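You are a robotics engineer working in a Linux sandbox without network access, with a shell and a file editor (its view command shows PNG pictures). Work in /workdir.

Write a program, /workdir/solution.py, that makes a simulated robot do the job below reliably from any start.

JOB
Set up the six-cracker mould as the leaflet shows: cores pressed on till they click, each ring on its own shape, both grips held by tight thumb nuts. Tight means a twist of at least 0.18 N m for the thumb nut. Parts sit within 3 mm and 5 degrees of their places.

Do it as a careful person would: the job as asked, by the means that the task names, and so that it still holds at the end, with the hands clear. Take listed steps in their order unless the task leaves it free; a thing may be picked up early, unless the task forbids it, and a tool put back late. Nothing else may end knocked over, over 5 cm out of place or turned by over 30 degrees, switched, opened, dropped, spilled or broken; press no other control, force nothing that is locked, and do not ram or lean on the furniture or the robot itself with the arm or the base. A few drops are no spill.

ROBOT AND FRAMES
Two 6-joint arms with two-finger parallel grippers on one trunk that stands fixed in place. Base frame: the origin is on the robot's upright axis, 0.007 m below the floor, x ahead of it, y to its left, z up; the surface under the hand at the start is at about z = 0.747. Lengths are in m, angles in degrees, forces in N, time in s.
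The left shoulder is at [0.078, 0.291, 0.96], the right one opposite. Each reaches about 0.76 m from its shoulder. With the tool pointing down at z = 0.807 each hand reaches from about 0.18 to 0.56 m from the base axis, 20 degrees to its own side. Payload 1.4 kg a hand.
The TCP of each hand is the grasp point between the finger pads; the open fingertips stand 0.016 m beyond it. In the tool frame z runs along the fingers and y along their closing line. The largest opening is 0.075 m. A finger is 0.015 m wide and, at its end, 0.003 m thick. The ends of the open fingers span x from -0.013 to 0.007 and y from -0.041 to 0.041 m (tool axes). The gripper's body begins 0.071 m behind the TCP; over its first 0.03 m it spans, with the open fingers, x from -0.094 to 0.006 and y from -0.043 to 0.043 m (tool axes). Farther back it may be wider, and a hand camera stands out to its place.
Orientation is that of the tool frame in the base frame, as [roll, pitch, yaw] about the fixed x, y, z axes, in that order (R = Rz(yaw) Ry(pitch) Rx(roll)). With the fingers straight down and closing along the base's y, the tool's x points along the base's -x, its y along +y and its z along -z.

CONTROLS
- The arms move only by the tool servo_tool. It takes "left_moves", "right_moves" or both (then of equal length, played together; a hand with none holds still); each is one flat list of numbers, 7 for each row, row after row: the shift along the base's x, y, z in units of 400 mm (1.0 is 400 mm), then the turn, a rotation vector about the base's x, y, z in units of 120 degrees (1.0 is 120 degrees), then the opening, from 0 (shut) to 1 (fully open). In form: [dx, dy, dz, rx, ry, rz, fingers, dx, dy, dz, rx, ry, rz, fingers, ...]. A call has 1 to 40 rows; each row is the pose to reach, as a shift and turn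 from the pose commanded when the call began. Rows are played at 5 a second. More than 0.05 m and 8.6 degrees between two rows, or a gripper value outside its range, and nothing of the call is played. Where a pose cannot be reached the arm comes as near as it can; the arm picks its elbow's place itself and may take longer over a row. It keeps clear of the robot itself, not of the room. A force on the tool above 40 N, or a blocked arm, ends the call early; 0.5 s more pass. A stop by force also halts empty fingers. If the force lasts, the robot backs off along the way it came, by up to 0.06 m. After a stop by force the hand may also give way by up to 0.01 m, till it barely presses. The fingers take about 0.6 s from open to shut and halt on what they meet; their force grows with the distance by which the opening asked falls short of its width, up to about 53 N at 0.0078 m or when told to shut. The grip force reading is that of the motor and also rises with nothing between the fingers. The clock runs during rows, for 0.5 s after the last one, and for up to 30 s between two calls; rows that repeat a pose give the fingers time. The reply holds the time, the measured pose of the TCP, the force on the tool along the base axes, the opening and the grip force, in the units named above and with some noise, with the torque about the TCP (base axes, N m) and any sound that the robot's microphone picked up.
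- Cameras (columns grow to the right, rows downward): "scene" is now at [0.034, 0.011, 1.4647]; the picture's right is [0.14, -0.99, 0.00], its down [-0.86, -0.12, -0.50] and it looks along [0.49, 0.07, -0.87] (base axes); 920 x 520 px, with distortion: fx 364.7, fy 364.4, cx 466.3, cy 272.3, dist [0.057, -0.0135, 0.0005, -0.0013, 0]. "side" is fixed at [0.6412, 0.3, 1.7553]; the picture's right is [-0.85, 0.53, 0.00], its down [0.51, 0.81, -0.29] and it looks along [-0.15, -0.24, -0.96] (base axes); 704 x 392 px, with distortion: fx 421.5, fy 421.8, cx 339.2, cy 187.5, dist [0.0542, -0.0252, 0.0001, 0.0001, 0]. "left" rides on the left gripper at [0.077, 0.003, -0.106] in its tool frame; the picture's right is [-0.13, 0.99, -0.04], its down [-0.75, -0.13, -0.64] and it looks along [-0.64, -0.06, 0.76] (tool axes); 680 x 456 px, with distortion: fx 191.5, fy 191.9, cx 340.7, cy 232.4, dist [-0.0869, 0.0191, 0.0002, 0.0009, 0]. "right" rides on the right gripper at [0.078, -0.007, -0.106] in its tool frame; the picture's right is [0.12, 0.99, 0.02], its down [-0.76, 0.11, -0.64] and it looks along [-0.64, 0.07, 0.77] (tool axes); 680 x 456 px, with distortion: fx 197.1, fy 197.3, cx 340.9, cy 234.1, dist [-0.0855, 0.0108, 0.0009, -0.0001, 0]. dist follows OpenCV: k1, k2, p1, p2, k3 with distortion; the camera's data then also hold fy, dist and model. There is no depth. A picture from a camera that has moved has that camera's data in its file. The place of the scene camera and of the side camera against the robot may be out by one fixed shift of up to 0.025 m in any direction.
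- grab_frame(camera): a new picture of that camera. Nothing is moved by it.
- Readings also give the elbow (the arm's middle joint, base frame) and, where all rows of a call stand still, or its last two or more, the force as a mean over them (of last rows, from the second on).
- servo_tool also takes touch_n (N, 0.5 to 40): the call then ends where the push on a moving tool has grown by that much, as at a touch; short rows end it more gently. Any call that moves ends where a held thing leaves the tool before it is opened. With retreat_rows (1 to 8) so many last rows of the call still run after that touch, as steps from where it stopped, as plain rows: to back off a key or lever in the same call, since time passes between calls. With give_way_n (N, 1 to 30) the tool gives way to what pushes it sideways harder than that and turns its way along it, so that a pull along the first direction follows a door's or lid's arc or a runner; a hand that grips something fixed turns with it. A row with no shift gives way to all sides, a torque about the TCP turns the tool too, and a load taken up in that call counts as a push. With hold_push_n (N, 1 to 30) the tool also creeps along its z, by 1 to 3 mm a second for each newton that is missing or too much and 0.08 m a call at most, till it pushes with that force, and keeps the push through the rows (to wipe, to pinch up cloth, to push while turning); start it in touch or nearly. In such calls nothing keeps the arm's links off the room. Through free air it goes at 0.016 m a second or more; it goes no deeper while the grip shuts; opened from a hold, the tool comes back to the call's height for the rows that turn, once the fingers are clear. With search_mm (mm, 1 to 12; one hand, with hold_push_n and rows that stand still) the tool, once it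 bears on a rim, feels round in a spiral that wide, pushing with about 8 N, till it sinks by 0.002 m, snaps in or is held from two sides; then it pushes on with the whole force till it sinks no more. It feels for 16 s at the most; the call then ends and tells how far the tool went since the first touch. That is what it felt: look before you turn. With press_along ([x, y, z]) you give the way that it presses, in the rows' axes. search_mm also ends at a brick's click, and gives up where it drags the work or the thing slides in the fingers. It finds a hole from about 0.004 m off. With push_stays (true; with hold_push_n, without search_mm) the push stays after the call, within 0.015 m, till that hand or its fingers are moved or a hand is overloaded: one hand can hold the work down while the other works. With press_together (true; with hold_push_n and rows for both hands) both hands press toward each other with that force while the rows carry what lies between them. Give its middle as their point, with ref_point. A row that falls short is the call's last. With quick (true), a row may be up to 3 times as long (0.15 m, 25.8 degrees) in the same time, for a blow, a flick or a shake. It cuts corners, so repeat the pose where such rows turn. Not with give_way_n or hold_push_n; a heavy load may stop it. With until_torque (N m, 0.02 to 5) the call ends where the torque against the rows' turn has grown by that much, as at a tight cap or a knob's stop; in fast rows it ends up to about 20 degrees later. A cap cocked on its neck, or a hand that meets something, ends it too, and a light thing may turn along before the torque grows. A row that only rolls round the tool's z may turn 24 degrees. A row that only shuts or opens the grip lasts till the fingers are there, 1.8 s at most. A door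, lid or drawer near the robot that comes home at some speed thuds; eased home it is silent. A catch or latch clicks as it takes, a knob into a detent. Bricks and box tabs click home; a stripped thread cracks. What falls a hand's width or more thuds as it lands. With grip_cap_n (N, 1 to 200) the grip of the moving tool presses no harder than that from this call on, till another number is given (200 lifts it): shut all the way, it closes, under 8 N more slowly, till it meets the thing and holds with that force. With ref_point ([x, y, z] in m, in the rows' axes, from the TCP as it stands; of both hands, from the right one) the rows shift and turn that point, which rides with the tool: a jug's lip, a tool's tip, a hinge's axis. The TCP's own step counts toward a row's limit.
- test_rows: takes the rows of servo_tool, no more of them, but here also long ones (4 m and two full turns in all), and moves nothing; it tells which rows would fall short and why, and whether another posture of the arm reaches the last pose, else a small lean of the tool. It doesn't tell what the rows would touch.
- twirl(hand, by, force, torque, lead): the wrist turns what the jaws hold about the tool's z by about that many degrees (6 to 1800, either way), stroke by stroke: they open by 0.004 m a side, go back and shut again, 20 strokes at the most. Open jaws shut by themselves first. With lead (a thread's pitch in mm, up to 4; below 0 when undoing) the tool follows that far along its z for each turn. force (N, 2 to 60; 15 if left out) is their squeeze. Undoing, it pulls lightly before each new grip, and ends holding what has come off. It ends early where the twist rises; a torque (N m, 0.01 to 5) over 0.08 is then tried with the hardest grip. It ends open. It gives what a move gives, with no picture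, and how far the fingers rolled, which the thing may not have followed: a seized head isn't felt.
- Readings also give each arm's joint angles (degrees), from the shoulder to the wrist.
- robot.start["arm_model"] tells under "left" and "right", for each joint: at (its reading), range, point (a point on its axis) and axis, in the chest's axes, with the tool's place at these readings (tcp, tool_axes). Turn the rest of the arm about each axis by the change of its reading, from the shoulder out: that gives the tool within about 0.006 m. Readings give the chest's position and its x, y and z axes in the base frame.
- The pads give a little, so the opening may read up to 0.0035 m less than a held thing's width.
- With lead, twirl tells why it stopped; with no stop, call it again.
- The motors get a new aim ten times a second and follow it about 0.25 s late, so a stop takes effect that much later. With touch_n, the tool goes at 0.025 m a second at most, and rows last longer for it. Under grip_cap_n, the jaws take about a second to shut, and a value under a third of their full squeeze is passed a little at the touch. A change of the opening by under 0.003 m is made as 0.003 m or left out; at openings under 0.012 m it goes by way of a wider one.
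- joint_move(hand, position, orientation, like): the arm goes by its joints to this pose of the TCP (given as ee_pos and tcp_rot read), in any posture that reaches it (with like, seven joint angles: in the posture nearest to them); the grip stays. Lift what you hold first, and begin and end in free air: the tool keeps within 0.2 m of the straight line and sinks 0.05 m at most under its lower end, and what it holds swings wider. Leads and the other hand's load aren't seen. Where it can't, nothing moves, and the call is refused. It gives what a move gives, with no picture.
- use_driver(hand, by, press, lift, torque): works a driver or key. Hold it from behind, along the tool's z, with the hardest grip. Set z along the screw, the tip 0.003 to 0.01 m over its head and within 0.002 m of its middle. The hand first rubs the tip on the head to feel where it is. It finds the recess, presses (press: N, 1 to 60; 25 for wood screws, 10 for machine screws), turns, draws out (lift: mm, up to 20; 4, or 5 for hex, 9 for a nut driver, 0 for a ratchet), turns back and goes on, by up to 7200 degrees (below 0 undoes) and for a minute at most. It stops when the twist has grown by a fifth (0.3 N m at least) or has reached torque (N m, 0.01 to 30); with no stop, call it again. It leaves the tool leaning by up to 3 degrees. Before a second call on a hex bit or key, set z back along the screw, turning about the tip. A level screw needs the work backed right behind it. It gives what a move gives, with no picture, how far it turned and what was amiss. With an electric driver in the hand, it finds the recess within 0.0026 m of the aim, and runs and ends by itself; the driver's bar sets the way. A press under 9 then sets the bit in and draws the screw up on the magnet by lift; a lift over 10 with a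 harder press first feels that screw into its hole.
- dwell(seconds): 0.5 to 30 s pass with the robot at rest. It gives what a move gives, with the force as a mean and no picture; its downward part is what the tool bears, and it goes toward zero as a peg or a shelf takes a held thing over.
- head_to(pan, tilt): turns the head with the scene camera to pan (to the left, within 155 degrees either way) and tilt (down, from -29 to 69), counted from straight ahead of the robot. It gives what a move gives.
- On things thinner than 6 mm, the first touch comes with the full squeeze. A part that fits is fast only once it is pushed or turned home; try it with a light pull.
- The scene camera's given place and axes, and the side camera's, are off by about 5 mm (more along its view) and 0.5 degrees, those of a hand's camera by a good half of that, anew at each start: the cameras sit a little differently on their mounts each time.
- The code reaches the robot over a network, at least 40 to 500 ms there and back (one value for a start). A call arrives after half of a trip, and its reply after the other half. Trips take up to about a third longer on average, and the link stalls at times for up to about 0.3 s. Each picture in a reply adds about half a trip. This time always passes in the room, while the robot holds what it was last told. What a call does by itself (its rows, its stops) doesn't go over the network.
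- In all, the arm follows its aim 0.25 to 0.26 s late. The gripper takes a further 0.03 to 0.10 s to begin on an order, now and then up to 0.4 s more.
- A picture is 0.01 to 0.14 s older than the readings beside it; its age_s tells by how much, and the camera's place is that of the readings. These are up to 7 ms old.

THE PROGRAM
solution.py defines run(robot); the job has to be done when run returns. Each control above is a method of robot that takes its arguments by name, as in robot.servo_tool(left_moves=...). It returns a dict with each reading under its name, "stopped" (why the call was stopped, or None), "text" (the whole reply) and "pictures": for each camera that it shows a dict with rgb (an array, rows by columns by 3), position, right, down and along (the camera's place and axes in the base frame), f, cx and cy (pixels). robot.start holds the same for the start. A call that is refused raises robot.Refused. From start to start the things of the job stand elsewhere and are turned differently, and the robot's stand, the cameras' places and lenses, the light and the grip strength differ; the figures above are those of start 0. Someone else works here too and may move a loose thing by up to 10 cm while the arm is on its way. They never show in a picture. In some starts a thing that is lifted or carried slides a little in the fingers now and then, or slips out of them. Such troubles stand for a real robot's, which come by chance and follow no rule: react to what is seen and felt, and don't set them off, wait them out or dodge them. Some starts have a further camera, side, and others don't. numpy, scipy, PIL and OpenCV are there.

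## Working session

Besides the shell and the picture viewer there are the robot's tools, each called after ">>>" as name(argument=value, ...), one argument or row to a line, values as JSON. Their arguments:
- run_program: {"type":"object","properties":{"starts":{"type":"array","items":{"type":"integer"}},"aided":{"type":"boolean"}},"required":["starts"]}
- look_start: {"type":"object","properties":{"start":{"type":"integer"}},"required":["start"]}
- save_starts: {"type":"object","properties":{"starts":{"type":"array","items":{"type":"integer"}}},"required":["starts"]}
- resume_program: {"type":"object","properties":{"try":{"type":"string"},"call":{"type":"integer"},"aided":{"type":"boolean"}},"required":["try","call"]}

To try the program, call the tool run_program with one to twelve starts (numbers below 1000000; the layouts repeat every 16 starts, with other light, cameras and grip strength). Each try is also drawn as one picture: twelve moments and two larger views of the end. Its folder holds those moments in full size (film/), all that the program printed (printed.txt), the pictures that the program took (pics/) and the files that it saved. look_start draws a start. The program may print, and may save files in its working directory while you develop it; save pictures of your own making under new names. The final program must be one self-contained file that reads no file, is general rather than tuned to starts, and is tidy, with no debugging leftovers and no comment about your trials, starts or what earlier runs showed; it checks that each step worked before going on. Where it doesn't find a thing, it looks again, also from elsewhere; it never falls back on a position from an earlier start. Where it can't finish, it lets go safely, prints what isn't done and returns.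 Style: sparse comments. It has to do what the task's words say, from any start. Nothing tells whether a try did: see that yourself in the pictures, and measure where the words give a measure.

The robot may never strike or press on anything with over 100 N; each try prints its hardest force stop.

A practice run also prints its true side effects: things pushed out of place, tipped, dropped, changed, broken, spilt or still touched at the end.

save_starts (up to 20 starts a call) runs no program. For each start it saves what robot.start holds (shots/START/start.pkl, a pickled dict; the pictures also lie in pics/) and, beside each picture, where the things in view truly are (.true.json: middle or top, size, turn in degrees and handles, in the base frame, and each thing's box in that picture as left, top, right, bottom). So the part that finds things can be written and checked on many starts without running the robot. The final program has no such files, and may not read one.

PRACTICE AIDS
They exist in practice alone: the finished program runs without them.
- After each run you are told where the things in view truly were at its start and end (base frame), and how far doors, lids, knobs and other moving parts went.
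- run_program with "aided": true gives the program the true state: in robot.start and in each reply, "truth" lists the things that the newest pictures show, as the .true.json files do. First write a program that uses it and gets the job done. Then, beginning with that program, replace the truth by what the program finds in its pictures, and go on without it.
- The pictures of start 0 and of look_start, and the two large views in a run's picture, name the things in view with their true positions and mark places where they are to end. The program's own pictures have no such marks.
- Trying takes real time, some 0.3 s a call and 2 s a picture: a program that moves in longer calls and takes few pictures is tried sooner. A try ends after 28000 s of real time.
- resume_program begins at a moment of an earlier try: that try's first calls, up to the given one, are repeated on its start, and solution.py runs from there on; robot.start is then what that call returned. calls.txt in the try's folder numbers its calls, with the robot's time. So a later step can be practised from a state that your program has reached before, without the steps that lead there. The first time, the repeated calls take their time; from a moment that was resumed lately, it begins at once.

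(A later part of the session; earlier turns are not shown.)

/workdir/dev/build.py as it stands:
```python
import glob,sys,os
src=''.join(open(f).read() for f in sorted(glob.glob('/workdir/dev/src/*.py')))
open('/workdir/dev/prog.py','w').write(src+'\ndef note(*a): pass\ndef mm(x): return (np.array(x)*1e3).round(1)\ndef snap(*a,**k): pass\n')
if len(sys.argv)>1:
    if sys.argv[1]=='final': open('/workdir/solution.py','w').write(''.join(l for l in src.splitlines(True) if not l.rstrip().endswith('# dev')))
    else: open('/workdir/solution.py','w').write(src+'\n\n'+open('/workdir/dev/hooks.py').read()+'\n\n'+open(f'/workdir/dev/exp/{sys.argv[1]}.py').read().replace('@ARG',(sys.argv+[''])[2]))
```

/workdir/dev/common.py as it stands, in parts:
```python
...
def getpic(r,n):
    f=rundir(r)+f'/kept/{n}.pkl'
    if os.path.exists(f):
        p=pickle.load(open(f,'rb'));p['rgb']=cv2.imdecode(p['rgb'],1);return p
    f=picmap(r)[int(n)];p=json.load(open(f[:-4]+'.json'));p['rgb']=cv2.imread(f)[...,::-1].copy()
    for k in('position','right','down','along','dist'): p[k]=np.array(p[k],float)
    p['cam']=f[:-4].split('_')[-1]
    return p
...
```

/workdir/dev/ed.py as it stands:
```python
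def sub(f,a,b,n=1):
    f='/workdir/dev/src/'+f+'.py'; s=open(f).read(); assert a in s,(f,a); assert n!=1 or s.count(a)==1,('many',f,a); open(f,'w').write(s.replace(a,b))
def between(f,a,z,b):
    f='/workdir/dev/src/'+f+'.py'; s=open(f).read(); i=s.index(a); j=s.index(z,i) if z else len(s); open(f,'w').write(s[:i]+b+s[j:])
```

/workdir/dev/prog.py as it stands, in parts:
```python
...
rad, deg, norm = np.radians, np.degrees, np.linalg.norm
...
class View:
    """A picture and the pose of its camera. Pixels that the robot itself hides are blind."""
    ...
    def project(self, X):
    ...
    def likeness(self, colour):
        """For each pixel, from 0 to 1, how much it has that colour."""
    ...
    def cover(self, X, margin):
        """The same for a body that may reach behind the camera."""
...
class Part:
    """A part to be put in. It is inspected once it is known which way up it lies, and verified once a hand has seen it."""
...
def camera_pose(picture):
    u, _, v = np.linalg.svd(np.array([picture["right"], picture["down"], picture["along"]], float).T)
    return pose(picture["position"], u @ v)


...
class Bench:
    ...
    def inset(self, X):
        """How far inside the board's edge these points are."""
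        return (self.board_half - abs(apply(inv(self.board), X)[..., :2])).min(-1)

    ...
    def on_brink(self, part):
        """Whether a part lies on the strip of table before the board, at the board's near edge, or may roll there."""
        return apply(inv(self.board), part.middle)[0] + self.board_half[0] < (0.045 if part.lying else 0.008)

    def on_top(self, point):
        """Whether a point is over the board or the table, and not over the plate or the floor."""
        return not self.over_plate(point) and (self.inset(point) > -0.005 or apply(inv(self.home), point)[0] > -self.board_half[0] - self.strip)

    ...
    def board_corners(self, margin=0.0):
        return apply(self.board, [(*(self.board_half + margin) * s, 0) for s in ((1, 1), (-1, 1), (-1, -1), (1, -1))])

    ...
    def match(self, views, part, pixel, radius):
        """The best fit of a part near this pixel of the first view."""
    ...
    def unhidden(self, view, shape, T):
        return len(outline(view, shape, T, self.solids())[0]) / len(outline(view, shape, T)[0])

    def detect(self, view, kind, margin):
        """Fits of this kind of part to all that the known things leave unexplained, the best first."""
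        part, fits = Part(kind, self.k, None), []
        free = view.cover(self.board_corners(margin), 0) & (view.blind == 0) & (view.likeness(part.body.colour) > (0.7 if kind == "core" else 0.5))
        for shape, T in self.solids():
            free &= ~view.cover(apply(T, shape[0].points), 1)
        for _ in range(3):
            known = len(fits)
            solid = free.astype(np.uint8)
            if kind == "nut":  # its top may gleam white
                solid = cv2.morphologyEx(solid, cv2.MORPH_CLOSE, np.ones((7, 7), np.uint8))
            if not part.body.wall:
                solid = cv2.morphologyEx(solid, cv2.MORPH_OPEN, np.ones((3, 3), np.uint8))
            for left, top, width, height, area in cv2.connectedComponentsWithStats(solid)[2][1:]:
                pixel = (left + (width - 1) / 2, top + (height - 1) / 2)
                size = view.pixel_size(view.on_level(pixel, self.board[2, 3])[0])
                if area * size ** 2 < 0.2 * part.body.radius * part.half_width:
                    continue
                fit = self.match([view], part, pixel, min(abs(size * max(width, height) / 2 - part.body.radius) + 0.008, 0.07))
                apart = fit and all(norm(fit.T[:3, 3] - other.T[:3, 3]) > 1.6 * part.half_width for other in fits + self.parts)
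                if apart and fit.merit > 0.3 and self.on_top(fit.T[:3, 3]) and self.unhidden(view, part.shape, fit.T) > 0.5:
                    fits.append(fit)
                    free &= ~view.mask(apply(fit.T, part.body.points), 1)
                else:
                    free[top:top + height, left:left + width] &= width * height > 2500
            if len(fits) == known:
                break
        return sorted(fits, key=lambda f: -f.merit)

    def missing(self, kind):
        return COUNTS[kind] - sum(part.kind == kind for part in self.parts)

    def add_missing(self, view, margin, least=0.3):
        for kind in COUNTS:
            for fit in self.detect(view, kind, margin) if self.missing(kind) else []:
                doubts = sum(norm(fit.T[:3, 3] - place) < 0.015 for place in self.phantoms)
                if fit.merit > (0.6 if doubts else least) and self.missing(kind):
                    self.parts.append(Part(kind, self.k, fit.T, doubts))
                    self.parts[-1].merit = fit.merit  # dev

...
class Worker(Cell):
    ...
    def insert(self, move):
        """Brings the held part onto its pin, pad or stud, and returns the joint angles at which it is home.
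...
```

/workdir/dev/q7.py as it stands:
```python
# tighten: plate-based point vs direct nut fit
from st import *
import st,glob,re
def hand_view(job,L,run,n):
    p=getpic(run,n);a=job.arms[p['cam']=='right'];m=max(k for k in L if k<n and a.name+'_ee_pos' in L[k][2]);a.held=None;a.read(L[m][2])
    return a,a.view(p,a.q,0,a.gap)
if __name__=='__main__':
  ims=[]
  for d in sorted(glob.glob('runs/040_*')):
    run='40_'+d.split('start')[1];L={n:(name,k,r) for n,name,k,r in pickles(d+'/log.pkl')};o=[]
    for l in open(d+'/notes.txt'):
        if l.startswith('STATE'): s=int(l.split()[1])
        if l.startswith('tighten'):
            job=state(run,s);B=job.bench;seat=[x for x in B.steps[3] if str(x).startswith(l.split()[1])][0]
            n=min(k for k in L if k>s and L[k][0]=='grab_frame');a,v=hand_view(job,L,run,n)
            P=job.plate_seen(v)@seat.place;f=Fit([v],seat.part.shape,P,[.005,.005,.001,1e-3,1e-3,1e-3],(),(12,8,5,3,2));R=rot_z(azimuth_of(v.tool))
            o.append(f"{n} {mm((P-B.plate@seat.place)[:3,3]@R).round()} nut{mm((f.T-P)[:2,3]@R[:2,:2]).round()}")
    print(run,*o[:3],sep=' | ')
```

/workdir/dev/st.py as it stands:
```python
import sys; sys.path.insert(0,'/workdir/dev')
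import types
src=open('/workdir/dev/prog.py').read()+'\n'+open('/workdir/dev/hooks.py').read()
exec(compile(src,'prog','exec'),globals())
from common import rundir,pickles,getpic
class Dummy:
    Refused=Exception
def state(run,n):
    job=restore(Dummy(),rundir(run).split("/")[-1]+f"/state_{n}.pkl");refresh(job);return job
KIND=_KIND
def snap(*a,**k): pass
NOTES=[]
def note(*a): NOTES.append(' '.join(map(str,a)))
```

View /workdir/dev/t.png

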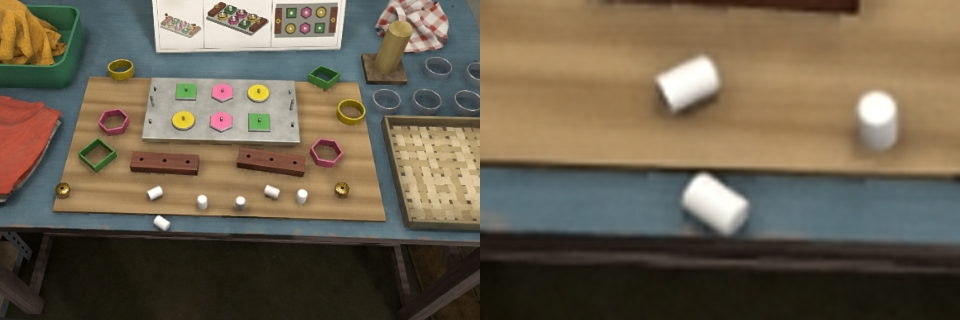

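```bash
cd /workdir && cat > dev/r1.py <<'E'
from st import *
p=getpic('40_110',58);job=state('40_110',59);B=job.bench
v=View(p,job.head_error@camera_pose(p),job.palette)
u=v.project(np.array([.382,.163,.741]))+[0,2]
part=Part('core',B.k,None)
f=B.match([v],part,u,0.012);print(f.merit,f.T[:3,3],B.inset(f.T[:3,3]),B.strip,B.on_top(f.T[:3,3]),B.unhidden(v,part.shape,f.T))
B.parts=[q for q in B.parts if q.kind!='core']
for f in B.detect(v,'core',0.05): print(round(f.merit,2),f.T[:3,3])
for q in B.parts: print(q.kind,q.middle,getattr(q,'merit',0))
print((v.likeness('white')[int(u[1])-8:int(u[1])+9:2,int(u[0])-9:int(u[0])+9]*9).astype(int))
E
python3 dev/r1.py
```

```text
0.5069267484876845 [0.3811 0.1677 0.7429] -0.022230347054639 0.03300000000000002 True 1.0
0.9 [0.4359 0.1915 0.752 ]
0.87 [0.4276 0.0993 0.7561]
0.85 [ 0.4669 -0.0816  0.7561]
0.77 [ 0.4712 -0.0257  0.752 ]
0.75 [0.4346 0.0301 0.7561]
0.46 [ 0.672  -0.2503  0.7429]
0.44 [ 0.7125 -0.2586  0.7429]
0.43 [ 0.7543 -0.2396  0.7469]
0.4 [0.5587 0.4296 0.7429]
0.31 [ 0.6246 -0.2562  0.7429]
0.31 [ 0.4488 -0.2785  0.7429]
grip [0.5028 0.187  0.753 ] 0.9864044825236002
grip [ 0.5371 -0.0188  0.753 ] 0.9847142855326334
green [ 0.7886 -0.1187  0.7524] 0.9466966960741126
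green [0.5043 0.3245 0.753 ] 0.8081012725830079
pink [ 0.5764 -0.1255  0.753 ] 0.9468253351026965
pink [0.5897 0.3158 0.753 ] 0.9399597562592605
yellow [ 0.6916 -0.1766  0.753 ] 0.8553789312189276
yellow [0.7446 0.3446 0.7514] 0.8686029387683403
nut [ 0.4959 -0.1554  0.7505] 0.9453836547003852
nut [0.417  0.3633 0.7505] 0.8671012205236098
[[4 6 9 9 9 9 9 9 9 8 7 6 6 7 7 7 7 7]
 [7 9 9 9 9 9 9 9 9 9 9 7 4 3 3 3 2 2]
 [9 9 9 9 9 9 9 9 9 9 9 9 9 8 6 3 2 2]
 [9 9 9 9 9 9 9 9 9 9 9 9 9 9 9 9 6 4]
 [7 9 9 9 9 9 9 9 9 9 9 9 9 9 9 9 6 3]
 [2 3 7 8 9 9 9 9 9 9 9 9 9 9 9 7 4 2]
 [8 8 7 6 6 8 9 9 9 9 9 9 9 8 7 3 3 3]
 [9 9 9 9 9 8 9 9 9 9 9 9 8 7 5 5 6 6]
 [3 1 2 2 2 3 3 5 7 8 8 7 8 9 9 9 9 8]]
```

```bash
cd /workdir && cat dev/src/b_vision.py
```

```text
# ---------------------------------------------------------------- shapes

class Prism:
    """Upright prism over a convex outline. It is hollow if it has a wall, and its top edge may be bevelled."""

    def __init__(self, colour, sides, width, low, high, wall=0.0, length=None, centre=(0, 0), turn=0.0, bevel=0.0):
        self.colour, self.low, self.high, self.wall = colour, low, high, wall
        angles = turn + 2 * np.pi * np.arange(sides) / sides
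        self.normals = n = np.c_[np.cos(angles), np.sin(angles), np.zeros(sides)]
        half = np.full(sides, width / 2)
        half[1::2] = (length or width) / 2
        self.offsets = half + n[:, :2] @ centre
        self.centre = np.array([*centre, (low + high) / 2])
        profile = [(0, low), (0, high - bevel)] + [(bevel, high)] * bool(bevel) + [(wall, high), (wall, low)] * bool(wall)
        self.rims = [self.corners(self.offsets - inset) + z * UP for inset, z in profile]
        self.faces = [-UP, n] + [n + UP] * bool(bevel) + [UP] + [-n, -UP] * bool(wall)
        self.points = np.vstack([self.rims[0], self.rims[0] + (high - low) * UP])
        self.radius = norm(self.points - self.centre, axis=1).max()

    def filled(self, d=(0, 0, 0)):
        return Prism(self.colour, len(self.normals), 2 * self.offsets[0], self.low + d[2], self.high + d[2], 0.0,
                     2 * self.offsets[1], d[:2], angle_of(self.normals[0]))

    def corners(self, offsets):
        a, b = np.roll(self.normals, 1, 0), self.normals
        da, db = np.roll(offsets, 1), offsets
        det = a[:, 0] * b[:, 1] - a[:, 1] * b[:, 0]
        return np.c_[(da * b[:, 1] - db * a[:, 1]) / det, (db * a[:, 0] - da * b[:, 0]) / det, 0 * det]

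    def silhouette(self, eye, step):
        """Points along the outline seen from eye, and the outward direction across the line of sight."""
        foot, n = self.rims[0], self.normals
        facing = n @ eye > self.offsets
        edge = (facing != np.roll(facing, 1)) & (self.high > self.low)
        starts, ends, outs = [foot[edge]], [self.rims[1][edge]], [(n + np.roll(n, 1, 0))[edge]]
        for rim, face, next_face in zip(self.rims, self.faces, self.faces[1:]):
            edge = ((eye - rim) * face).sum(1) * ((eye - rim) * next_face).sum(1) < 0
            starts.append(rim[edge])
            ends.append(np.roll(rim, -1, 0)[edge])
            outs.append((face + next_face)[edge])
        starts, runs, outs = np.vstack(starts), np.vstack(ends) - np.vstack(starts), np.vstack(outs)
        lengths = norm(np.cross(runs, starts - eye), axis=1) / norm(starts - eye, axis=1) + 1e-9
        total = np.cumsum(lengths)
        s = np.arange(step / 2, total[-1], step)
        i = np.searchsorted(total, s)
        X = starts[i] + runs[i] * (1 - (total[i] - s) / lengths[i])[:, None]
        out = np.cross(runs[i], X - eye)
        return X, out * (np.sign((out * outs[i]).sum(1)) / norm(out, axis=1))[:, None]

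    def hit(self, eye, X):
        """Where the rays from eye through X first meet the prism: 1 at X, infinite for a miss."""
        def span(normals, offsets):
            rate = (X - eye) @ normals.T + 1e-15
            t = (offsets - normals @ eye) / rate
            return np.where(rate < 0, t, -np.inf).max(1), np.where(rate > 0, t, np.inf).min(1)

        first, last = span(np.vstack([self.normals, UP, -UP]), np.r_[self.offsets, self.high, -self.low])
        if self.wall:
            enter, leave = span(self.normals, self.offsets - self.wall)
            first = np.where((enter < first) & (first < leave), leave, first)
        return np.where((first <= last) & (first > 0), first, np.inf)


# ---------------------------------------------------------------- pictures

# Each colour is a stretch in (red against green, yellow against blue), as logarithms.
COLOURS = {
    "white": [(0.0, 0.0), (0.02, 0.06)],
    "board": [(0.22, 0.45), (0.28, 0.62)],
    "table": [(-0.30, -0.25), (-0.35, -0.60)],
    "green": [(-0.35, 0.25), (-0.55, 0.65)],
    "pink": [(0.45, -0.05), (1.00, -0.10)],
    "yellow": [(0.12, 1.00), (0.30, 1.50)],
    "brown": [(0.62, 0.45), (0.85, 0.75)],
}
GROUNDS = ("white", "board", "table")
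CHROMA_STEP, CHROMA_BINS = 0.025, 160
GAMMA = 1.3
SWELL = 4.0


def chroma(rgb, white):
    L = np.log(rgb / white + 8)
    return np.stack([L[..., 0] - L[..., 1], (L[..., 0] + L[..., 1]) / 2 - L[..., 2]], -1)


class Palette:
    """What the colours of the job look like to one camera."""

    def __init__(self):
        self.white = np.ones(3, np.float32)
        self.colours = {name: np.array(ends) for name, ends in COLOURS.items()}
        self.update()

    def update(self):
        axis = (np.arange(CHROMA_BINS) - CHROMA_BINS / 2 + 0.5) * CHROMA_STEP
        grid = np.stack(np.meshgrid(axis, axis, indexing="ij"), -1)
        far = {}
        for name, shades in self.colours.items():
            for a, b in zip(shades, shades[1:]):
                t = np.clip((grid - a) @ (b - a) / ((b - a) @ (b - a) + 1e-9), 0, 1)
                far[name] = np.minimum(far.get(name, np.inf), norm((grid - a - t[..., None] * (b - a)) * [1.4, 1], axis=-1))
        self.tables = {}
        for name, own in far.items():
            other = np.min([d * (1 if n in GROUNDS else 2) for n, d in far.items() if n != name], 0)
            self.tables[name] = np.clip(0.5 + 1.2 * (other - own) / (other + own + 1e-6), 0, 1).astype(np.float32).ravel()
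        # White in the shade takes on much of the colour round it.
        tinge = np.max([grid @ c.mean(0) / norm(c.mean(0)) ** 2 for name, c in self.colours.items() if name != "white"], 0)
        self.tables["white"] = np.clip(1.3 - 1.2 * tinge, 0, 1).astype(np.float32).ravel()


class View:
    """A picture and the pose of its camera. Pixels that the robot itself hides are blind."""

    def __init__(self, picture, T, palette):
        self.rgb = np.asarray(picture["rgb"], np.float32)
        self.T, self.palette = T, palette
        self.focal = np.array([picture["f"], picture.get("fy", picture["f"])])
        self.middle = np.array([picture["cx"], picture["cy"]])
        self.dist = np.array(picture.get("dist", np.zeros(5)), float)
        self.blind = np.zeros(self.rgb.shape[:2], np.float32)
        self.maps, self.bins = {}, None

    @property
    def eye(self):
        return self.T[:3, 3]

    def project(self, X):
        c = (X - self.eye) @ self.T[:3, :3]
        depth = np.maximum(c[..., 2], 1e-4)
        x, y = c[..., 0] / depth, c[..., 1] / depth
        k1, k2, p1, p2, k3 = self.dist
        r = np.minimum(x * x + y * y, 6.0)
        g = 1 + r * (k1 + r * (k2 + r * k3))
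        u = np.stack([x * g + 2 * p1 * x * y + p2 * (r + 2 * x * x), y * g + 2 * p2 * x * y + p1 * (r + 2 * y * y)], -1)
        return np.where((r < 6)[..., None], u, 9 * u / norm(u + 1e-9, axis=-1, keepdims=True)) * self.focal + self.middle

    def on_level(self, pixels, z):
        """The points at height z that these pixels show."""
        u = (np.array(pixels, float).reshape(-1, 1, 2) - self.middle) / self.focal
        rays = np.c_[cv2.undistortPoints(u, np.eye(3), self.dist)[:, 0], np.ones(len(u))] @ self.T[:3, :3].T
        return self.eye + rays * ((z - self.eye[2]) / np.minimum(rays[:, 2], -0.02))[:, None]

    def pixel_size(self, point):
        return norm(point - self.eye) / self.focal[0]

    def sample(self, image, pixels, outside=0.0):
        grid = pixels.astype(np.float32).reshape(-1, pixels.shape[-2], 2)
        if not grid.size:
            return np.zeros(pixels.shape[:-1] + image.shape[2:], np.float32)
        values = cv2.remap(image, grid, None, cv2.INTER_LINEAR, borderValue=outside)
        return values.reshape(pixels.shape[:-1] + image.shape[2:])

    def sees(self, pixels):
        return self.sample(self.blind, pixels, 1.0) < 0.01

    def likeness(self, colour):
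        """For each pixel, from 0 to 1, how much it has that colour."""
        if self.bins is None:
            cell = np.clip(chroma(self.rgb, self.palette.white) / CHROMA_STEP + CHROMA_BINS / 2, 0, CHROMA_BINS - 1)
            self.bins = cell[..., 0].astype(int) * CHROMA_BINS + cell[..., 1].astype(int)
        if colour not in self.maps:
            self.maps[colour] = self.palette.tables[colour][self.bins]
            if colour == "white":
                self.maps[colour] *= np.clip(self.rgb[..., 1] / 20 - 1, 0, 1)
        return self.maps[colour]

    def repaint(self):
        self.maps, self.bins = {}, None

    def mask(self, X, margin):
        """The pixels that a convex body ahead of the camera covers."""
        hull = cv2.convexHull(self.project(X).round().astype(np.int32))
        image = cv2.fillConvexPoly(np.zeros(self.blind.shape, np.uint8), hull, 1)
        return cv2.polylines(image, [hull], True, 1, 2 * margin) > 0

    def cover(self, X, margin):
        """The same for a body that may reach behind the camera."""
        def ahead(points):
            local = (points - self.eye) @ self.T[:3, :3]
            return points[2.3 * local[:, 2] > norm(local[:, :2], axis=1)]

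        if len(ahead(X)) < len(X):
            X = ahead(np.linspace(X[:, None], X[None], 9).reshape(-1, 3))
        return self.mask(X, margin) if len(X) >= 3 else np.zeros(self.blind.shape, bool)

    def hide(self, X, margin):
        self.blind[self.cover(X, margin)] = 1

    def blobs(self, colour, least):
        count, _, stats, centres = cv2.connectedComponentsWithStats(
            ((self.likeness(colour) > 0.5) & (self.blind == 0)).astype(np.uint8))
        keep = [i for i in range(1, count) if stats[i, cv2.CC_STAT_AREA] >= least]
        return centres[keep], stats[keep, cv2.CC_STAT_AREA]


# ---------------------------------------------------------------- fitting shapes to pictures

def outline(view, shape, T, others=(), gap=2.5):
    """The visible outline of a shape at pose T: points and directions in its own frame, and colours."""
    eye = apply(inv(T), view.eye)
    parts = []
    for prism in shape:
        size = view.pixel_size(apply(T, prism.centre))
        X, out = prism.silhouette(eye, max(gap * size, min(prism.radius / 12, 0.006)))
        if prism.wall:
            keep = np.isinf(prism.hit(eye, X + 1.5 * size * out))
            X, out = X[keep], out[keep]
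        parts.append((X, out * size, np.full(len(X), prism.colour, object), np.full(len(X), id(prism))))
    X, out, colours, owners = (np.concatenate(p) for p in zip(*parts))
    world = apply(T, X - out)
    sight = world - view.eye
    keep = np.ones(len(X), bool)
    for other, place in [(shape, T), *others]:
        local, local_eye = apply(inv(place), world), apply(inv(place), view.eye)
        for prism in other:
            near = norm(np.cross(apply(place, prism.centre) - view.eye, sight), axis=1) < prism.radius * norm(sight, axis=1)
            near &= owners != id(prism)
            if near.any():
                keep[near] &= prism.hit(local_eye, local[near]) > 1
    return X[keep], out[keep], colours[keep]


def contrast(view, edge, T, shifts=np.zeros((1, 3)), depth=1.5):
    """How well an outline parts its colour from the rest, for each shift; and the share that is in view."""
    X, out, colours = edge
    total, seen = np.zeros(len(shifts)), np.zeros(len(shifts))
    for colour in set(colours):
        own = colours == colour
        inner, outer = (view.project(apply(T, X[own] + s * depth * out[own]) + shifts[:, None]) for s in (-1, 1))
        visible = view.sees(inner) & view.sees(outer)
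        like = view.likeness(colour)
        total += ((view.sample(like, inner) - view.sample(like, outer)) * visible).sum(1)
        seen += visible.sum(1)
    return total / np.maximum(seen, 0.5 * len(X) + 1), seen / (len(X) + 1e-9)


def disc(radius, step, heights=(0,)):
    axis = np.arange(-np.ceil(radius / step), np.ceil(radius / step) + 1) * step
    return np.array([(x, y, z) for x in axis for y in axis for z in heights if np.hypot(x, y) <= radius + step / 2])


def search(views, shape, poses, radius, others=()):
    """These poses, each at its best shift of up to radius, the best first."""
    size = views[0].pixel_size(poses[0][:3, 3])
    step = max(1.5 * size, radius / 10)
    shifts = disc(radius, step, (0, -0.002, 0.002, -0.004, 0.004) if len(views) > 1 else (0,))
    found = []
    for T in poses:
        scores = np.mean([contrast(v, outline(v, shape, T, others, 4), T, shifts, max(1.5, 0.8 * step / size))[0] for v in views], 0)
        found.append((scores.max(), shifted(T, shifts[scores.argmax()])))
    return sorted(found, key=lambda f: -f[0])


def find_edges(view, edge, T, reach):
    """Looks for the true edge across each point of an outline, up to reach pixels away."""
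    X, out, colours = edge
    at = view.project(apply(T, X))
    along = view.project(apply(T, X + 0.1 * np.cross(out, (X - apply(inv(T), view.eye))) / norm(T[:3, 3] - view.eye))) - at
    across = np.c_[along[:, 1], -along[:, 0]] / (norm(along, axis=1, keepdims=True) + 1e-12)
    across *= np.sign(((view.project(apply(T, X + out)) - at) * across).sum(1))[:, None]
    steps = np.arange(-reach - 5, reach + 5.1, 0.5)
    lines = at[:, None] + steps[:, None] * across[:, None]
    like = np.zeros(lines.shape[:2])
    for colour in set(colours):
        like[colours == colour] = view.sample(view.likeness(colour), lines[colours == colour])
    sums = np.cumsum(like, 1)
    middle = np.arange(10, len(steps) - 10)
    drop = (sums[:, middle - 1] - sums[:, middle - 6] - sums[:, middle + 5] + sums[:, middle]) / 5
    best = (drop * (1 - 0.3 * (steps[middle] / reach) ** 2)).argmax(1)
    rows = np.arange(len(X))
    near = middle[best][:, None] + np.arange(-10, 11)
    window = lines[rows[:, None], near]
    rgb = view.sample(view.rgb, window) ** GAMMA * 255 ** (1 - GAMMA)

    # The edge is placed by the part of the inner colour that shading of the outer one cannot produce.
    inner, outer = rgb[:, 4:7].mean(1), rgb[:, -6:-2].mean(1) + 1
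    shade = outer / norm(outer, axis=1, keepdims=True)
    brighter = ((inner - outer) * shade).sum(1, keepdims=True) * shade
    hue = inner - outer - brighter
    signal = hue + brighter / (1 + (norm(hue, axis=1, keepdims=True) / 6) ** 4)
    slope = -gaussian_filter1d(np.einsum("nsc,nc->ns", rgb, signal), 1.6, order=1, mode="nearest")
    peak = slope[:, 6:-6].argmax(1) + 6
    before, top, after = (slope[rows, peak + i] for i in (-1, 0, 1))
    where = steps[near[rows, peak]] + 0.25 * (after - before) / np.maximum(2 * top - before - after, 1e-6)
    good = (drop[rows, best] > 0.35) & view.sees(window[:, 6:-6]).all(1) & (top >= np.maximum(before, after))
    return X[good], (at + where[:, None] * across)[good], across[good]


def twisted(T, d):
    return pose(T[:3, 3] + d[:3], rot(d[3:]) @ T[:3, :3])


def difference(A, B):
    return np.r_[A[:3, 3] - B[:3, 3], rotvec(A[:3, :3] @ B[:3, :3].T)]


class Fit:
    """Pose of a shape fitted to the edges in some views, held near T by sigma (shifts, then turns, in these axes).

    Blur and shade move all edges in or out alike; that swell is fitted too, so that it does not pass for distance."""

    def __init__(self, views, shape, T, sigma, others=(), reaches=(5, 3, 2), axes=np.eye(3)):
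        scaled = np.kron(np.eye(2), axes) / sigma
        prior, stiffness, swell = T, block_diag(scaled @ scaled.T, SWELL), 0.0
        for reach in reaches:
            edges = [outline(view, shape, T, others) for view in views]
            marks = [find_edges(view, edge, T, reach) for view, edge in zip(views, edges)]

            def misses(P):
                return swell + np.concatenate([((v.project(apply(P, X)) - at) * n).sum(1) for v, (X, at, n) in zip(views, marks)])

            for _ in range(3):
                miss = misses(T)
                J = np.stack([(misses(twisted(T, 1e-5 * d)) - miss) / 1e-5 for d in np.eye(6)] + [np.ones(len(miss))], 1)
                weight = 1 / (1 + (miss / (0.25 * reach)) ** 2) / (0.5 * reach) ** 2
                normal = J.T @ (J * weight[:, None])
                step = -np.linalg.solve(normal + stiffness, J.T @ (weight * miss) + stiffness @ np.r_[difference(T, prior), swell])
                T, swell = twisted(T, step[:6]), swell + step[6]
        self.T, self.information = T, normal[:6, :6]
        self.swell = swell  # dev
        self.count = int((abs(miss) < 0.8).sum())
        self.share = self.count / (sum(len(edge[0]) for edge in edges) + 1e-9)
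        scores, seen = np.array([contrast(v, edge, T) for v, edge in zip(views, edges)])[..., 0].T
        self.found = self.share / (seen.mean() + 1e-9)
        self.merit = min((scores.mean() + self.share / max(seen.mean(), 0.5)) / 2, 0.15 + scores[seen > 0.4].min(initial=1))
```

```bash
cd /workdir && cat > dev/r1.py <<'E'
from st import *
p=getpic('40_110',58);job=state('40_110',59);B=job.bench
v=View(p,job.head_error@camera_pose(p),job.palette)
free=v.cover(B.board_corners(0.05),0)&(v.blind==0)&(v.likeness('white')>0.7)
s=cv2.morphologyEx(free.astype(np.uint8),cv2.MORPH_OPEN,np.ones((3,3),np.uint8))
g=v.rgb.min(2);th=cv2.morphologyEx(g,cv2.MORPH_TOPHAT,np.ones((21,21),np.uint8))/(g+1)
im=np.vstack([(s*255)[270:350,260:680],(np.clip(th,0,1)*255*free).astype(np.uint8)[270:350,260:680]])
cv2.imwrite('dev/t.png',cv2.resize(im,None,fx=2,fy=2))
E
python3 dev/r1.py; cat dev/cb.sh; ls dev/*.py | tr '\n' ' '
```

```text
#!/bin/bash
cd /workdir; python3 dev/build.py >/dev/null; (python3 dev/c1.py bench 0 > /tmp/a0 2>&1 & python3 dev/c1.py bench 1 > /tmp/a1 2>&1; wait); cat /tmp/a0 /tmp/a1 | sort > /tmp/cb.txt
python3 - <<'E'
import numpy as np,re
L=open('/tmp/cb.txt').read().strip().split('\n')
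print('; '.join(l.split('|')[0] for l in L if 'missed  extra  ' not in l))
A=np.array([[float(x) for x in re.findall(r'-?\d\.\d\d|nan',l)] for l in L if '|' in l]);np.set_printoptions(precision=2,suppress=True)
print('mean',np.nanmean(A,0));print('p10 ',np.nanpercentile(A,10,axis=0))
E
dev/b1.py dev/b2.py dev/b3.py dev/b4.py dev/b5.py dev/b6.py dev/b7.py dev/build.py dev/c1.py dev/c2.py dev/c3.py dev/c4.py dev/c5.py dev/c6.py dev/cal0.py dev/cal1.py dev/cal2.py dev/col0.py dev/common.py dev/crop.py dev/data.py dev/e40.py dev/e41.py dev/e42.py dev/e43.py dev/e_tmp.py dev/ed.py dev/fing0.py dev/h1.py dev/hd.py dev/hd2.py dev/hooks.py dev/j1.py dev/k1.py dev/k2.py dev/k3.py dev/k4.py dev/k5.py dev/kin.py dev/kin0.py dev/lg.py dev/list.py dev/m1.py dev/m2.py dev/m3.py dev/m4.py dev/m5.py dev/m6.py dev/m7.py dev/m8.py dev/mont.py dev/ms.py dev/n1.py dev/n1b.py dev/n2.py dev/n3.py dev/nf.py dev/o1.py dev/o2.py dev/o3.py dev/o4.py dev/p1.py dev/p2.py dev/p3.py dev/p4.py dev/p5.py dev/p6.py dev/p7.py dev/prog.py dev/q1.py dev/q2.py dev/q3.py dev/q4.py dev/q5.py dev/q6.py dev/q7.py dev/q8.py dev/r1.py dev/rob.py dev/rv.py dev/s0.py dev/s1.py dev/s2.py dev/s3.py dev/s4.py dev/s5.py dev/s6.py dev/s7.py dev/sn.py dev/st.py dev/tile.py dev/tr.py dev/v0.py dev/viz.py dev/z1.py dev/z2.py dev/z3.py dev/z4.py dev/z5.py dev/z6.py dev/z7.py dev/z8.py dev/z9.py 
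```

View /workdir/dev/t.png

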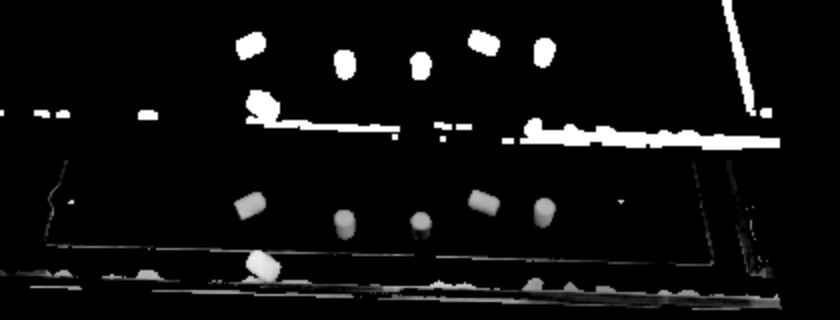

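```bash
cd /workdir && cat dev/c1.py
```

```text
# colour benchmark: replays the perception of get_bearings; c1.py stats|bench
from st import *
import glob,os,pickle
def data(d):
    f='/workdir/dev/ds/col_'+os.path.basename(d)+'.pkl'
    if os.path.exists(f): return pickle.load(open(f,'rb'))
    run=f"{int(d.split('/')[-1][:3])}_{d.split('start')[-1]}";n=min(int(f.split('_')[-1][:-4]) for f in glob.glob(d+'/state_*.pkl'));job=state(run,n)
    L=pickles(d+'/log.pkl');G=[(m,k['camera'],r) for m,name,k,r in L if name=='grab_frame' and m<n]
    last=max(m for m,c,r in G if c!='scene' and m<[m for m,c,r in G if c=='scene' and m>15][0]);sc=[(m,r) for m,c,r in G if c=='scene' and m>last][0]
    D=dict(run=run,plate=job.bench.plate,k=job.bench.k,head=job.head_error,scene=getpic(run,sc[0]),truth=sc[1]['truth'],start=dict(L[0][3]),arms=[(a.errors,a.mount,a.q) for a in job.arms],
           tour=[(c,getpic(run,m)) for m,c,r in G if c!='scene' and m<=last])
    pickle.dump(D,open(f,'wb'));return D
def replay(D):
    R=type('R',(),dict(start=D['start'],grab_frame=lambda s,camera:{'pictures':{'scene':D['scene']}}))();job=Job(R);job.park=lambda a:None
    for a,(e,m,q) in zip(job.arms,D['arms']): a.errors,a.mount,a.q=e,m,q
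    view=job.overview();view.T=D['head']@view.T;B=Bench(D['plate'],D['k'])
    for _ in range(2): B.learn_colours([view]);B.find_board(view);B.parts=[];B.survey(view)
    V={}
    for a in job.arms:
        vs=[a.view(p,inverse(a.side,camera_pose(p)@inv(a.mount)),0,.075) for c,p in D['tour'] if c==a.name]
        if vs: B.learn_colours(vs);V[a]=vs
    return job,B,view,V
def true_parts(D,B):
    T=[t for t in D['truth'] if t['name'] in KIND];d=np.median([min((p.middle-t['centre'] for p in B.parts if p.kind==KIND[t['name']]),key=norm) for t in T if KIND[t['name']] in('core','pink')],0)
    return [(KIND[t['name']],t['centre']+d) for t in T]
DIRS=sorted(glob.glob('/workdir/runs/03[4789]_*')+glob.glob('/workdir/runs/04*'));DIRS=[d for d in DIRS if os.path.exists('/workdir/dev/ds/col_'+os.path.basename(d)+'.pkl') or 'calibration' in open(d+'/notes.txt').read(3000)]
if __name__=='__main__':
  for d in DIRS[int(sys.argv[2])::2]:
    D=data(d);job,B,view,V=replay(D);TP=true_parts(D,B);o=D['run'];f=lambda x:'%.2f,%.2f'%tuple(x)
    if sys.argv[1]=='stats':
        for vs in ([view],list(V.values())[0]):
            pal=vs[0].palette;o+=' | B'+f(pal.colours['board'].mean(0))+' Y'+f(pal.colours['yellow'][2])
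            for kind,r in(('grip',.012),('nut',.009)):
                X=np.vstack([c+disc(r,.002,[.004]) for k,c in TP if k==kind]);px=np.vstack([v.sample(v.rgb,v.project(X))[v.sees(v.project(X))] for v in vs])
                if len(px): ch=chroma(px,pal.white);o+=' '+kind[0]+f(np.median(ch,0))+('/%.2f'%np.percentile(ch[:,1],20))*(kind=='nut')
    else:
        o+=' missed '+','.join(k for k,c in TP if not any(p.kind==k and norm(p.middle-c)<.014 for p in B.parts))+' extra '+','.join(p.kind for p in B.parts if not any(p.kind==k and norm(p.middle-c)<.014 for k,c in TP))
        for kind in('grip','nut','yellow'):
            o+=' | '+kind[0]+' %.2f'%min([p.merit for p in B.parts if p.kind==kind] or [0])
            m=[getattr(B.match([v],p,v.project(p.middle),.012),'merit',0) for vs in V.values() for v in vs[::2] for p in B.parts if p.kind==kind and norm(p.middle-v.eye)<.36 and v.sees(v.project(p.points)).all()]
            o+=' %.2f %.2f'%(np.min(m),np.median(m)) if m else ' nan nan'
    print(o,flush=True)
```

```bash
cd /workdir
python3 - <<'E'
import sys; sys.path.insert(0,'dev')
from ed import *
sub('f_bench','''        for _ in range(3):
            known = len(fits)''','''        for grain in (6, 3, 3, 3):
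            known = len(fits)''')
sub('f_bench','cv2.MORPH_OPEN, np.ones((3, 3), np.uint8))','cv2.MORPH_OPEN, np.ones((grain, grain), np.uint8))')
sub('f_bench','''            if len(fits) == known:
                break''','''            if len(fits) == known and grain == 3:
                break''')
sub('f_bench','''                doubts = sum(norm(fit.T[:3, 3] - place) < 0.015 for place in self.phantoms)
                if fit.merit > (0.6 if doubts else least) and self.missing(kind):
                    self.parts.append(Part(kind, self.k, fit.T, doubts))
''','''                part = Part(kind, self.k, fit.T, sum(norm(fit.T[:3, 3] - place) < 0.015 for place in self.phantoms))
                stray = kind == "core" and self.inset(part.middle) < -0.01 and not (self.on_brink(part) or self.search_afield)
                if fit.merit > (0.6 if part.failures or stray else least) and self.missing(kind):
                    self.parts.append(part)
''')
E
time bash dev/cb.sh
```

```text
34_66 missed green,nut extra nut ; 37_82 missed green,nut extra nut ; 40_98 missed nut extra nut 
mean [0.96 0.83 0.92 0.74 0.64 0.85 0.76 0.69 0.81]
p10  [0.93 0.76 0.9  0.56 0.46 0.77 0.69 0.51 0.68]
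real	1m30.103s
user	2m53.358s
sys	0m1.794s
```

```bash
cd /workdir && awk '/^tighten/{c++} c>=1' runs/040_start103/notes.txt | sed -E "s/\[ +/[/g; s/  +/ /g" | cut -c1-130 | grep -v -E "^(plate|STATE| align| locate| held| peck)" | head -80; cat dev/q8.py
```

```text
tighten left nut left 15.0 [63. -91.]
 grip 563 [-0.2 -3.6 -1.9] 25.3 twist -0.04
 stroke 564 154.0 [0.3 1.6 -3.2] twist 0.08 
 grip 568 [-0.1 -2.7 -0.5] 25.3 twist 0.04
 stroke 569 308.0 [0.6 1.3 -1.7] twist 0.09 
 grip 573 [-0.3 -3.5 -0.2] 25.3 twist 0.01
 stroke 574 462.0 [0.5 1.1 -1.1] twist 0.1 
 grip 578 [-0.3 -3.4 0.3] 25.1 twist 0.0
 stroke 579 616.0 [0.5 0.3 -0.7] twist 0.08 
 grip 583 [-0.3 -2.9 0.7] 24.8 twist -0.01
 stroke 584 770.0 [0.7 1.2 -0.7] twist 0.05 
 grip 588 [-0.2 -3. -0.4] 25.1 twist -0.03
 stroke 589 923.0 [0.1 0.8 -1.6] twist 0.06 
 grip 593 [-0.2 -2.4 -0.2] 25.1 twist -0.01
 stroke 594 1077.0 [0.2 0.2 -0.9] twist 0.02 
 grip 598 [-0.2 -2.5 1.1] 25.1 twist 0.02
 stroke 599 1231.0 [0.6 1. 0.1] twist 0.06 
 grip 603 [0.3 -1.9 -1.8] 25.3 twist -0.04
 stroke 604 1385.0 [-0.3 -0.3 -2.9] twist 0.1 
 grip 608 [-0. -2.3 0.2] 25.3 twist 0.01
 stroke 609 1539.0 [-0.2 -0.2 -0.8] twist 0.08 
 grip 613 [-0.1 -1.6 -0.4] 25.3 twist -0.01
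 stroke 614 1693.0 [-0.4 -1. -1.5] twist 0.09 
 grip 618 [-0.5 -2.8 -1.6] 25.3 twist -0.02
 stroke 619 1847.0 [-0.4 0.6 -2.9] twist 0.08 
 grip 623 [-0.5 -2.1 0.2] 24.8 twist -0.02
 stroke 624 2001.0 [-0.2 0.9 -1.2] twist 0.07 
 grip 628 [-0.2 -1.4 0.4] 24.6 twist -0.02
 stroke 629 2155.0 [-0.2 -0.2 -0.5] twist 0.07 
 grip 633 [-0.5 -2.8 0.4] 24.8 twist -0.03
 stroke 634 2309.0 [-0.5 0.2 -1. ] twist 0.08 
 grip 638 [-0.5 -2. 0. ] 25.1 twist 0.03
 stroke 639 2462.0 [-0.6 -0.6 -1.1] twist 0.26 
 twists [0. 0.13 0.07 0.09 0.14 0.31 0.31] 0.08 []
 confirm 653 left nut [-0. -0. -5.] tilt 1.9 merit 0.61
 hole nut tilt 0 cos 0.66 measure 0.61
MOVE 660 nut [367.7 -200.3 754.9] tilt 0 cost 0.3 ('right', 20, -2, 'right nut', [568.9, -110.1, 804.6], 20, 20)
 felt -2.9 [0.0, 0.2, 1.8]
 landed [-2.8 -2.4 -1.8] opening 46.4
 plate seen [1.4 1.8 1.4 1.2 -6. 7.3]
 confirm 683 right nut [0.2 0.3 1.7] tilt 1.3 merit 0.76
snap failed need at least one array to concatenate
tighten right nut right 25.0 [90. -50.]
 grip 690 [2. -3.3 -3.4] 25.1 twist 0.02
 stroke 691 140.0 [-0.7 0.1 -4. ] twist 0.1 
 grip 695 [2.5 -2.1 0.4] 25.3 twist -0.04
 stroke 696 280.0 [1.4 -2.8 -1.2] twist 0.11 
 grip 700 [2.5 -2.7 0.3] 25.3 twist -0.03
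 stroke 701 420.0 [1. -2.2 -0.5] twist 0.09 
 grip 705 [2.5 -1.8 0.6] 25.1 twist -0.03
 stroke 706 560.0 [1.7 -2.8 -0.2] twist 0.07 
 grip 710 [2.3 -2.4 -0.1] 25.3 twist -0.01
 stroke 711 700.0 [1.1 -2.3 -0.7] twist 0.05 
 grip 715 [2.3 -2.4 0.1] 24.8 twist 0.0
 stroke 716 804.0 [-2.6 -9.6 -1.3] twist -0.04 stopped in row 17 
 twists [0. -0.025 0.015 -0.045 0.025 0.035 -0.005] 0.08499999999999999 []
 grip 731 [2.4 -2.9 0.4] 24.6 twist 0.02
 stroke 732 898.0 [-3.7 -9.8 -1. ] twist -0.03 stopped in row 15 
 twists [0. 0.015 -0.005 0.025 0.005 0.035 0.025] 0.08499999999999999 []
 grip 747 [2.2 -2.9 0.4] 24.8 twist 0.01
 stroke 748 1038.0 [0.9 -1.3 -0.6] twist 0.04 
 grip 752 [2.5 -2.8 0.2] 25.3 twist 0.0
 stroke 753 1178.0 [0.5 -2.4 -1.4] twist 0.04 
 grip 757 [2.1 -3. 0.6] 25.1 twist 0.0
 stroke 758 1271.0 [-4.2 -9.8 -1.4] twist -0.03 stopped in row 15 
 twists [0. -0.02 0.04 -0.02 0.03 0.02 0.03] 0.07500000000000001 []
 grip 773 [1.9 -3.2 -1.9] 24.8 twist -0.02
 stroke 774 1411.0 [-0.3 -1.2 -2.6] twist 0.1 
 grip 778 [2. -2.8 0.8] 25.3 twist -0.04
 stroke 779 1550.0 [0.4 -2.1 -0.7] twist 0.03 
 grip 783 [1.8 -3.2 1. ] 24.6 twist -0.01
 stroke 784 1629.0 [-4.5 -10. -0.8] twist -0.02 stopped in row 13 
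 twists [0. -0.01 -0.02 0. 0.05 0.04 -0.01] 0.07500000000000001 []
 grip 799 [1.7 -3. 1. ] 25.1 twist -0.06
 stroke 800 1722.0 [-4.4 -9.6 -0.9] twist -0.05 stopped in row 15 
 twists [0. 0.04 -0.03 0.01 0.01] 0.07500000000000001 []
 grip 815 [1.1 -3.3 0.6] 24.8 twist -0.06
 stroke 816 1808.0 [-5.3 -10.2 -1.2] twist -0.03 stopped in row 14 
 twists [0. -0.07 0.03 0.02 -0.07 -0.05 -0.06] 0.07500000000000001 []
 grip 831 [0.6 -3.1 -1.3] 25.3 twist -0.01
from q7 import *
run='40_103';d=rundir(run);L={n:(name,k,r) for n,name,k,r in pickles(d+'/log.pkl')};ims=[]
for l in open(d+'/notes.txt'):
    if l.startswith('MOVE') and 'inf' not in l: m=re.search(r"\('(\w+)', (-?\d+).*, (-?\d+), (-?\d+)\)",l)
    if 'plate seen' in l and m[1]=='right': print(m[2],m[3],l[13:].strip())
S=sorted(int(f.split('_')[-1][:-4]) for f in glob.glob(d+'/state_*'))
for n in (688,983):
    job=state(run,max(s for s in S if s<n));B=job.bench;a,v=hand_view(job,L,run,n);print(deg(a.q).round(1),deg(a.errors[:6]).round(1),mm(a.errors[6:9]),deg(a.errors[9:12]).round(1),deg(a.errors[12:18]).round(2))
    f=B.fit_plate(v,[0.004, 0.004, 0.004, 0.008, 0.008, 0.015], (12, 8, 5, 3, 2));print(f.count,f.found,mm(difference(f.T,B.plate)))
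    im=np.ascontiguousarray(v.rgb[...,::-1].astype(np.uint8))
    for T,c in((B.plate,(0,0,255)),(f.T,(255,255,0))):
        for u in v.project(apply(T,outline(v,B.landmarks(),T)[0])): cv2.circle(im,tuple(u.astype(int)),1,c,-1)
    ims.append(im[60:380,110:570])
cv2.imwrite('dev/t.png',np.hstack(ims))
```

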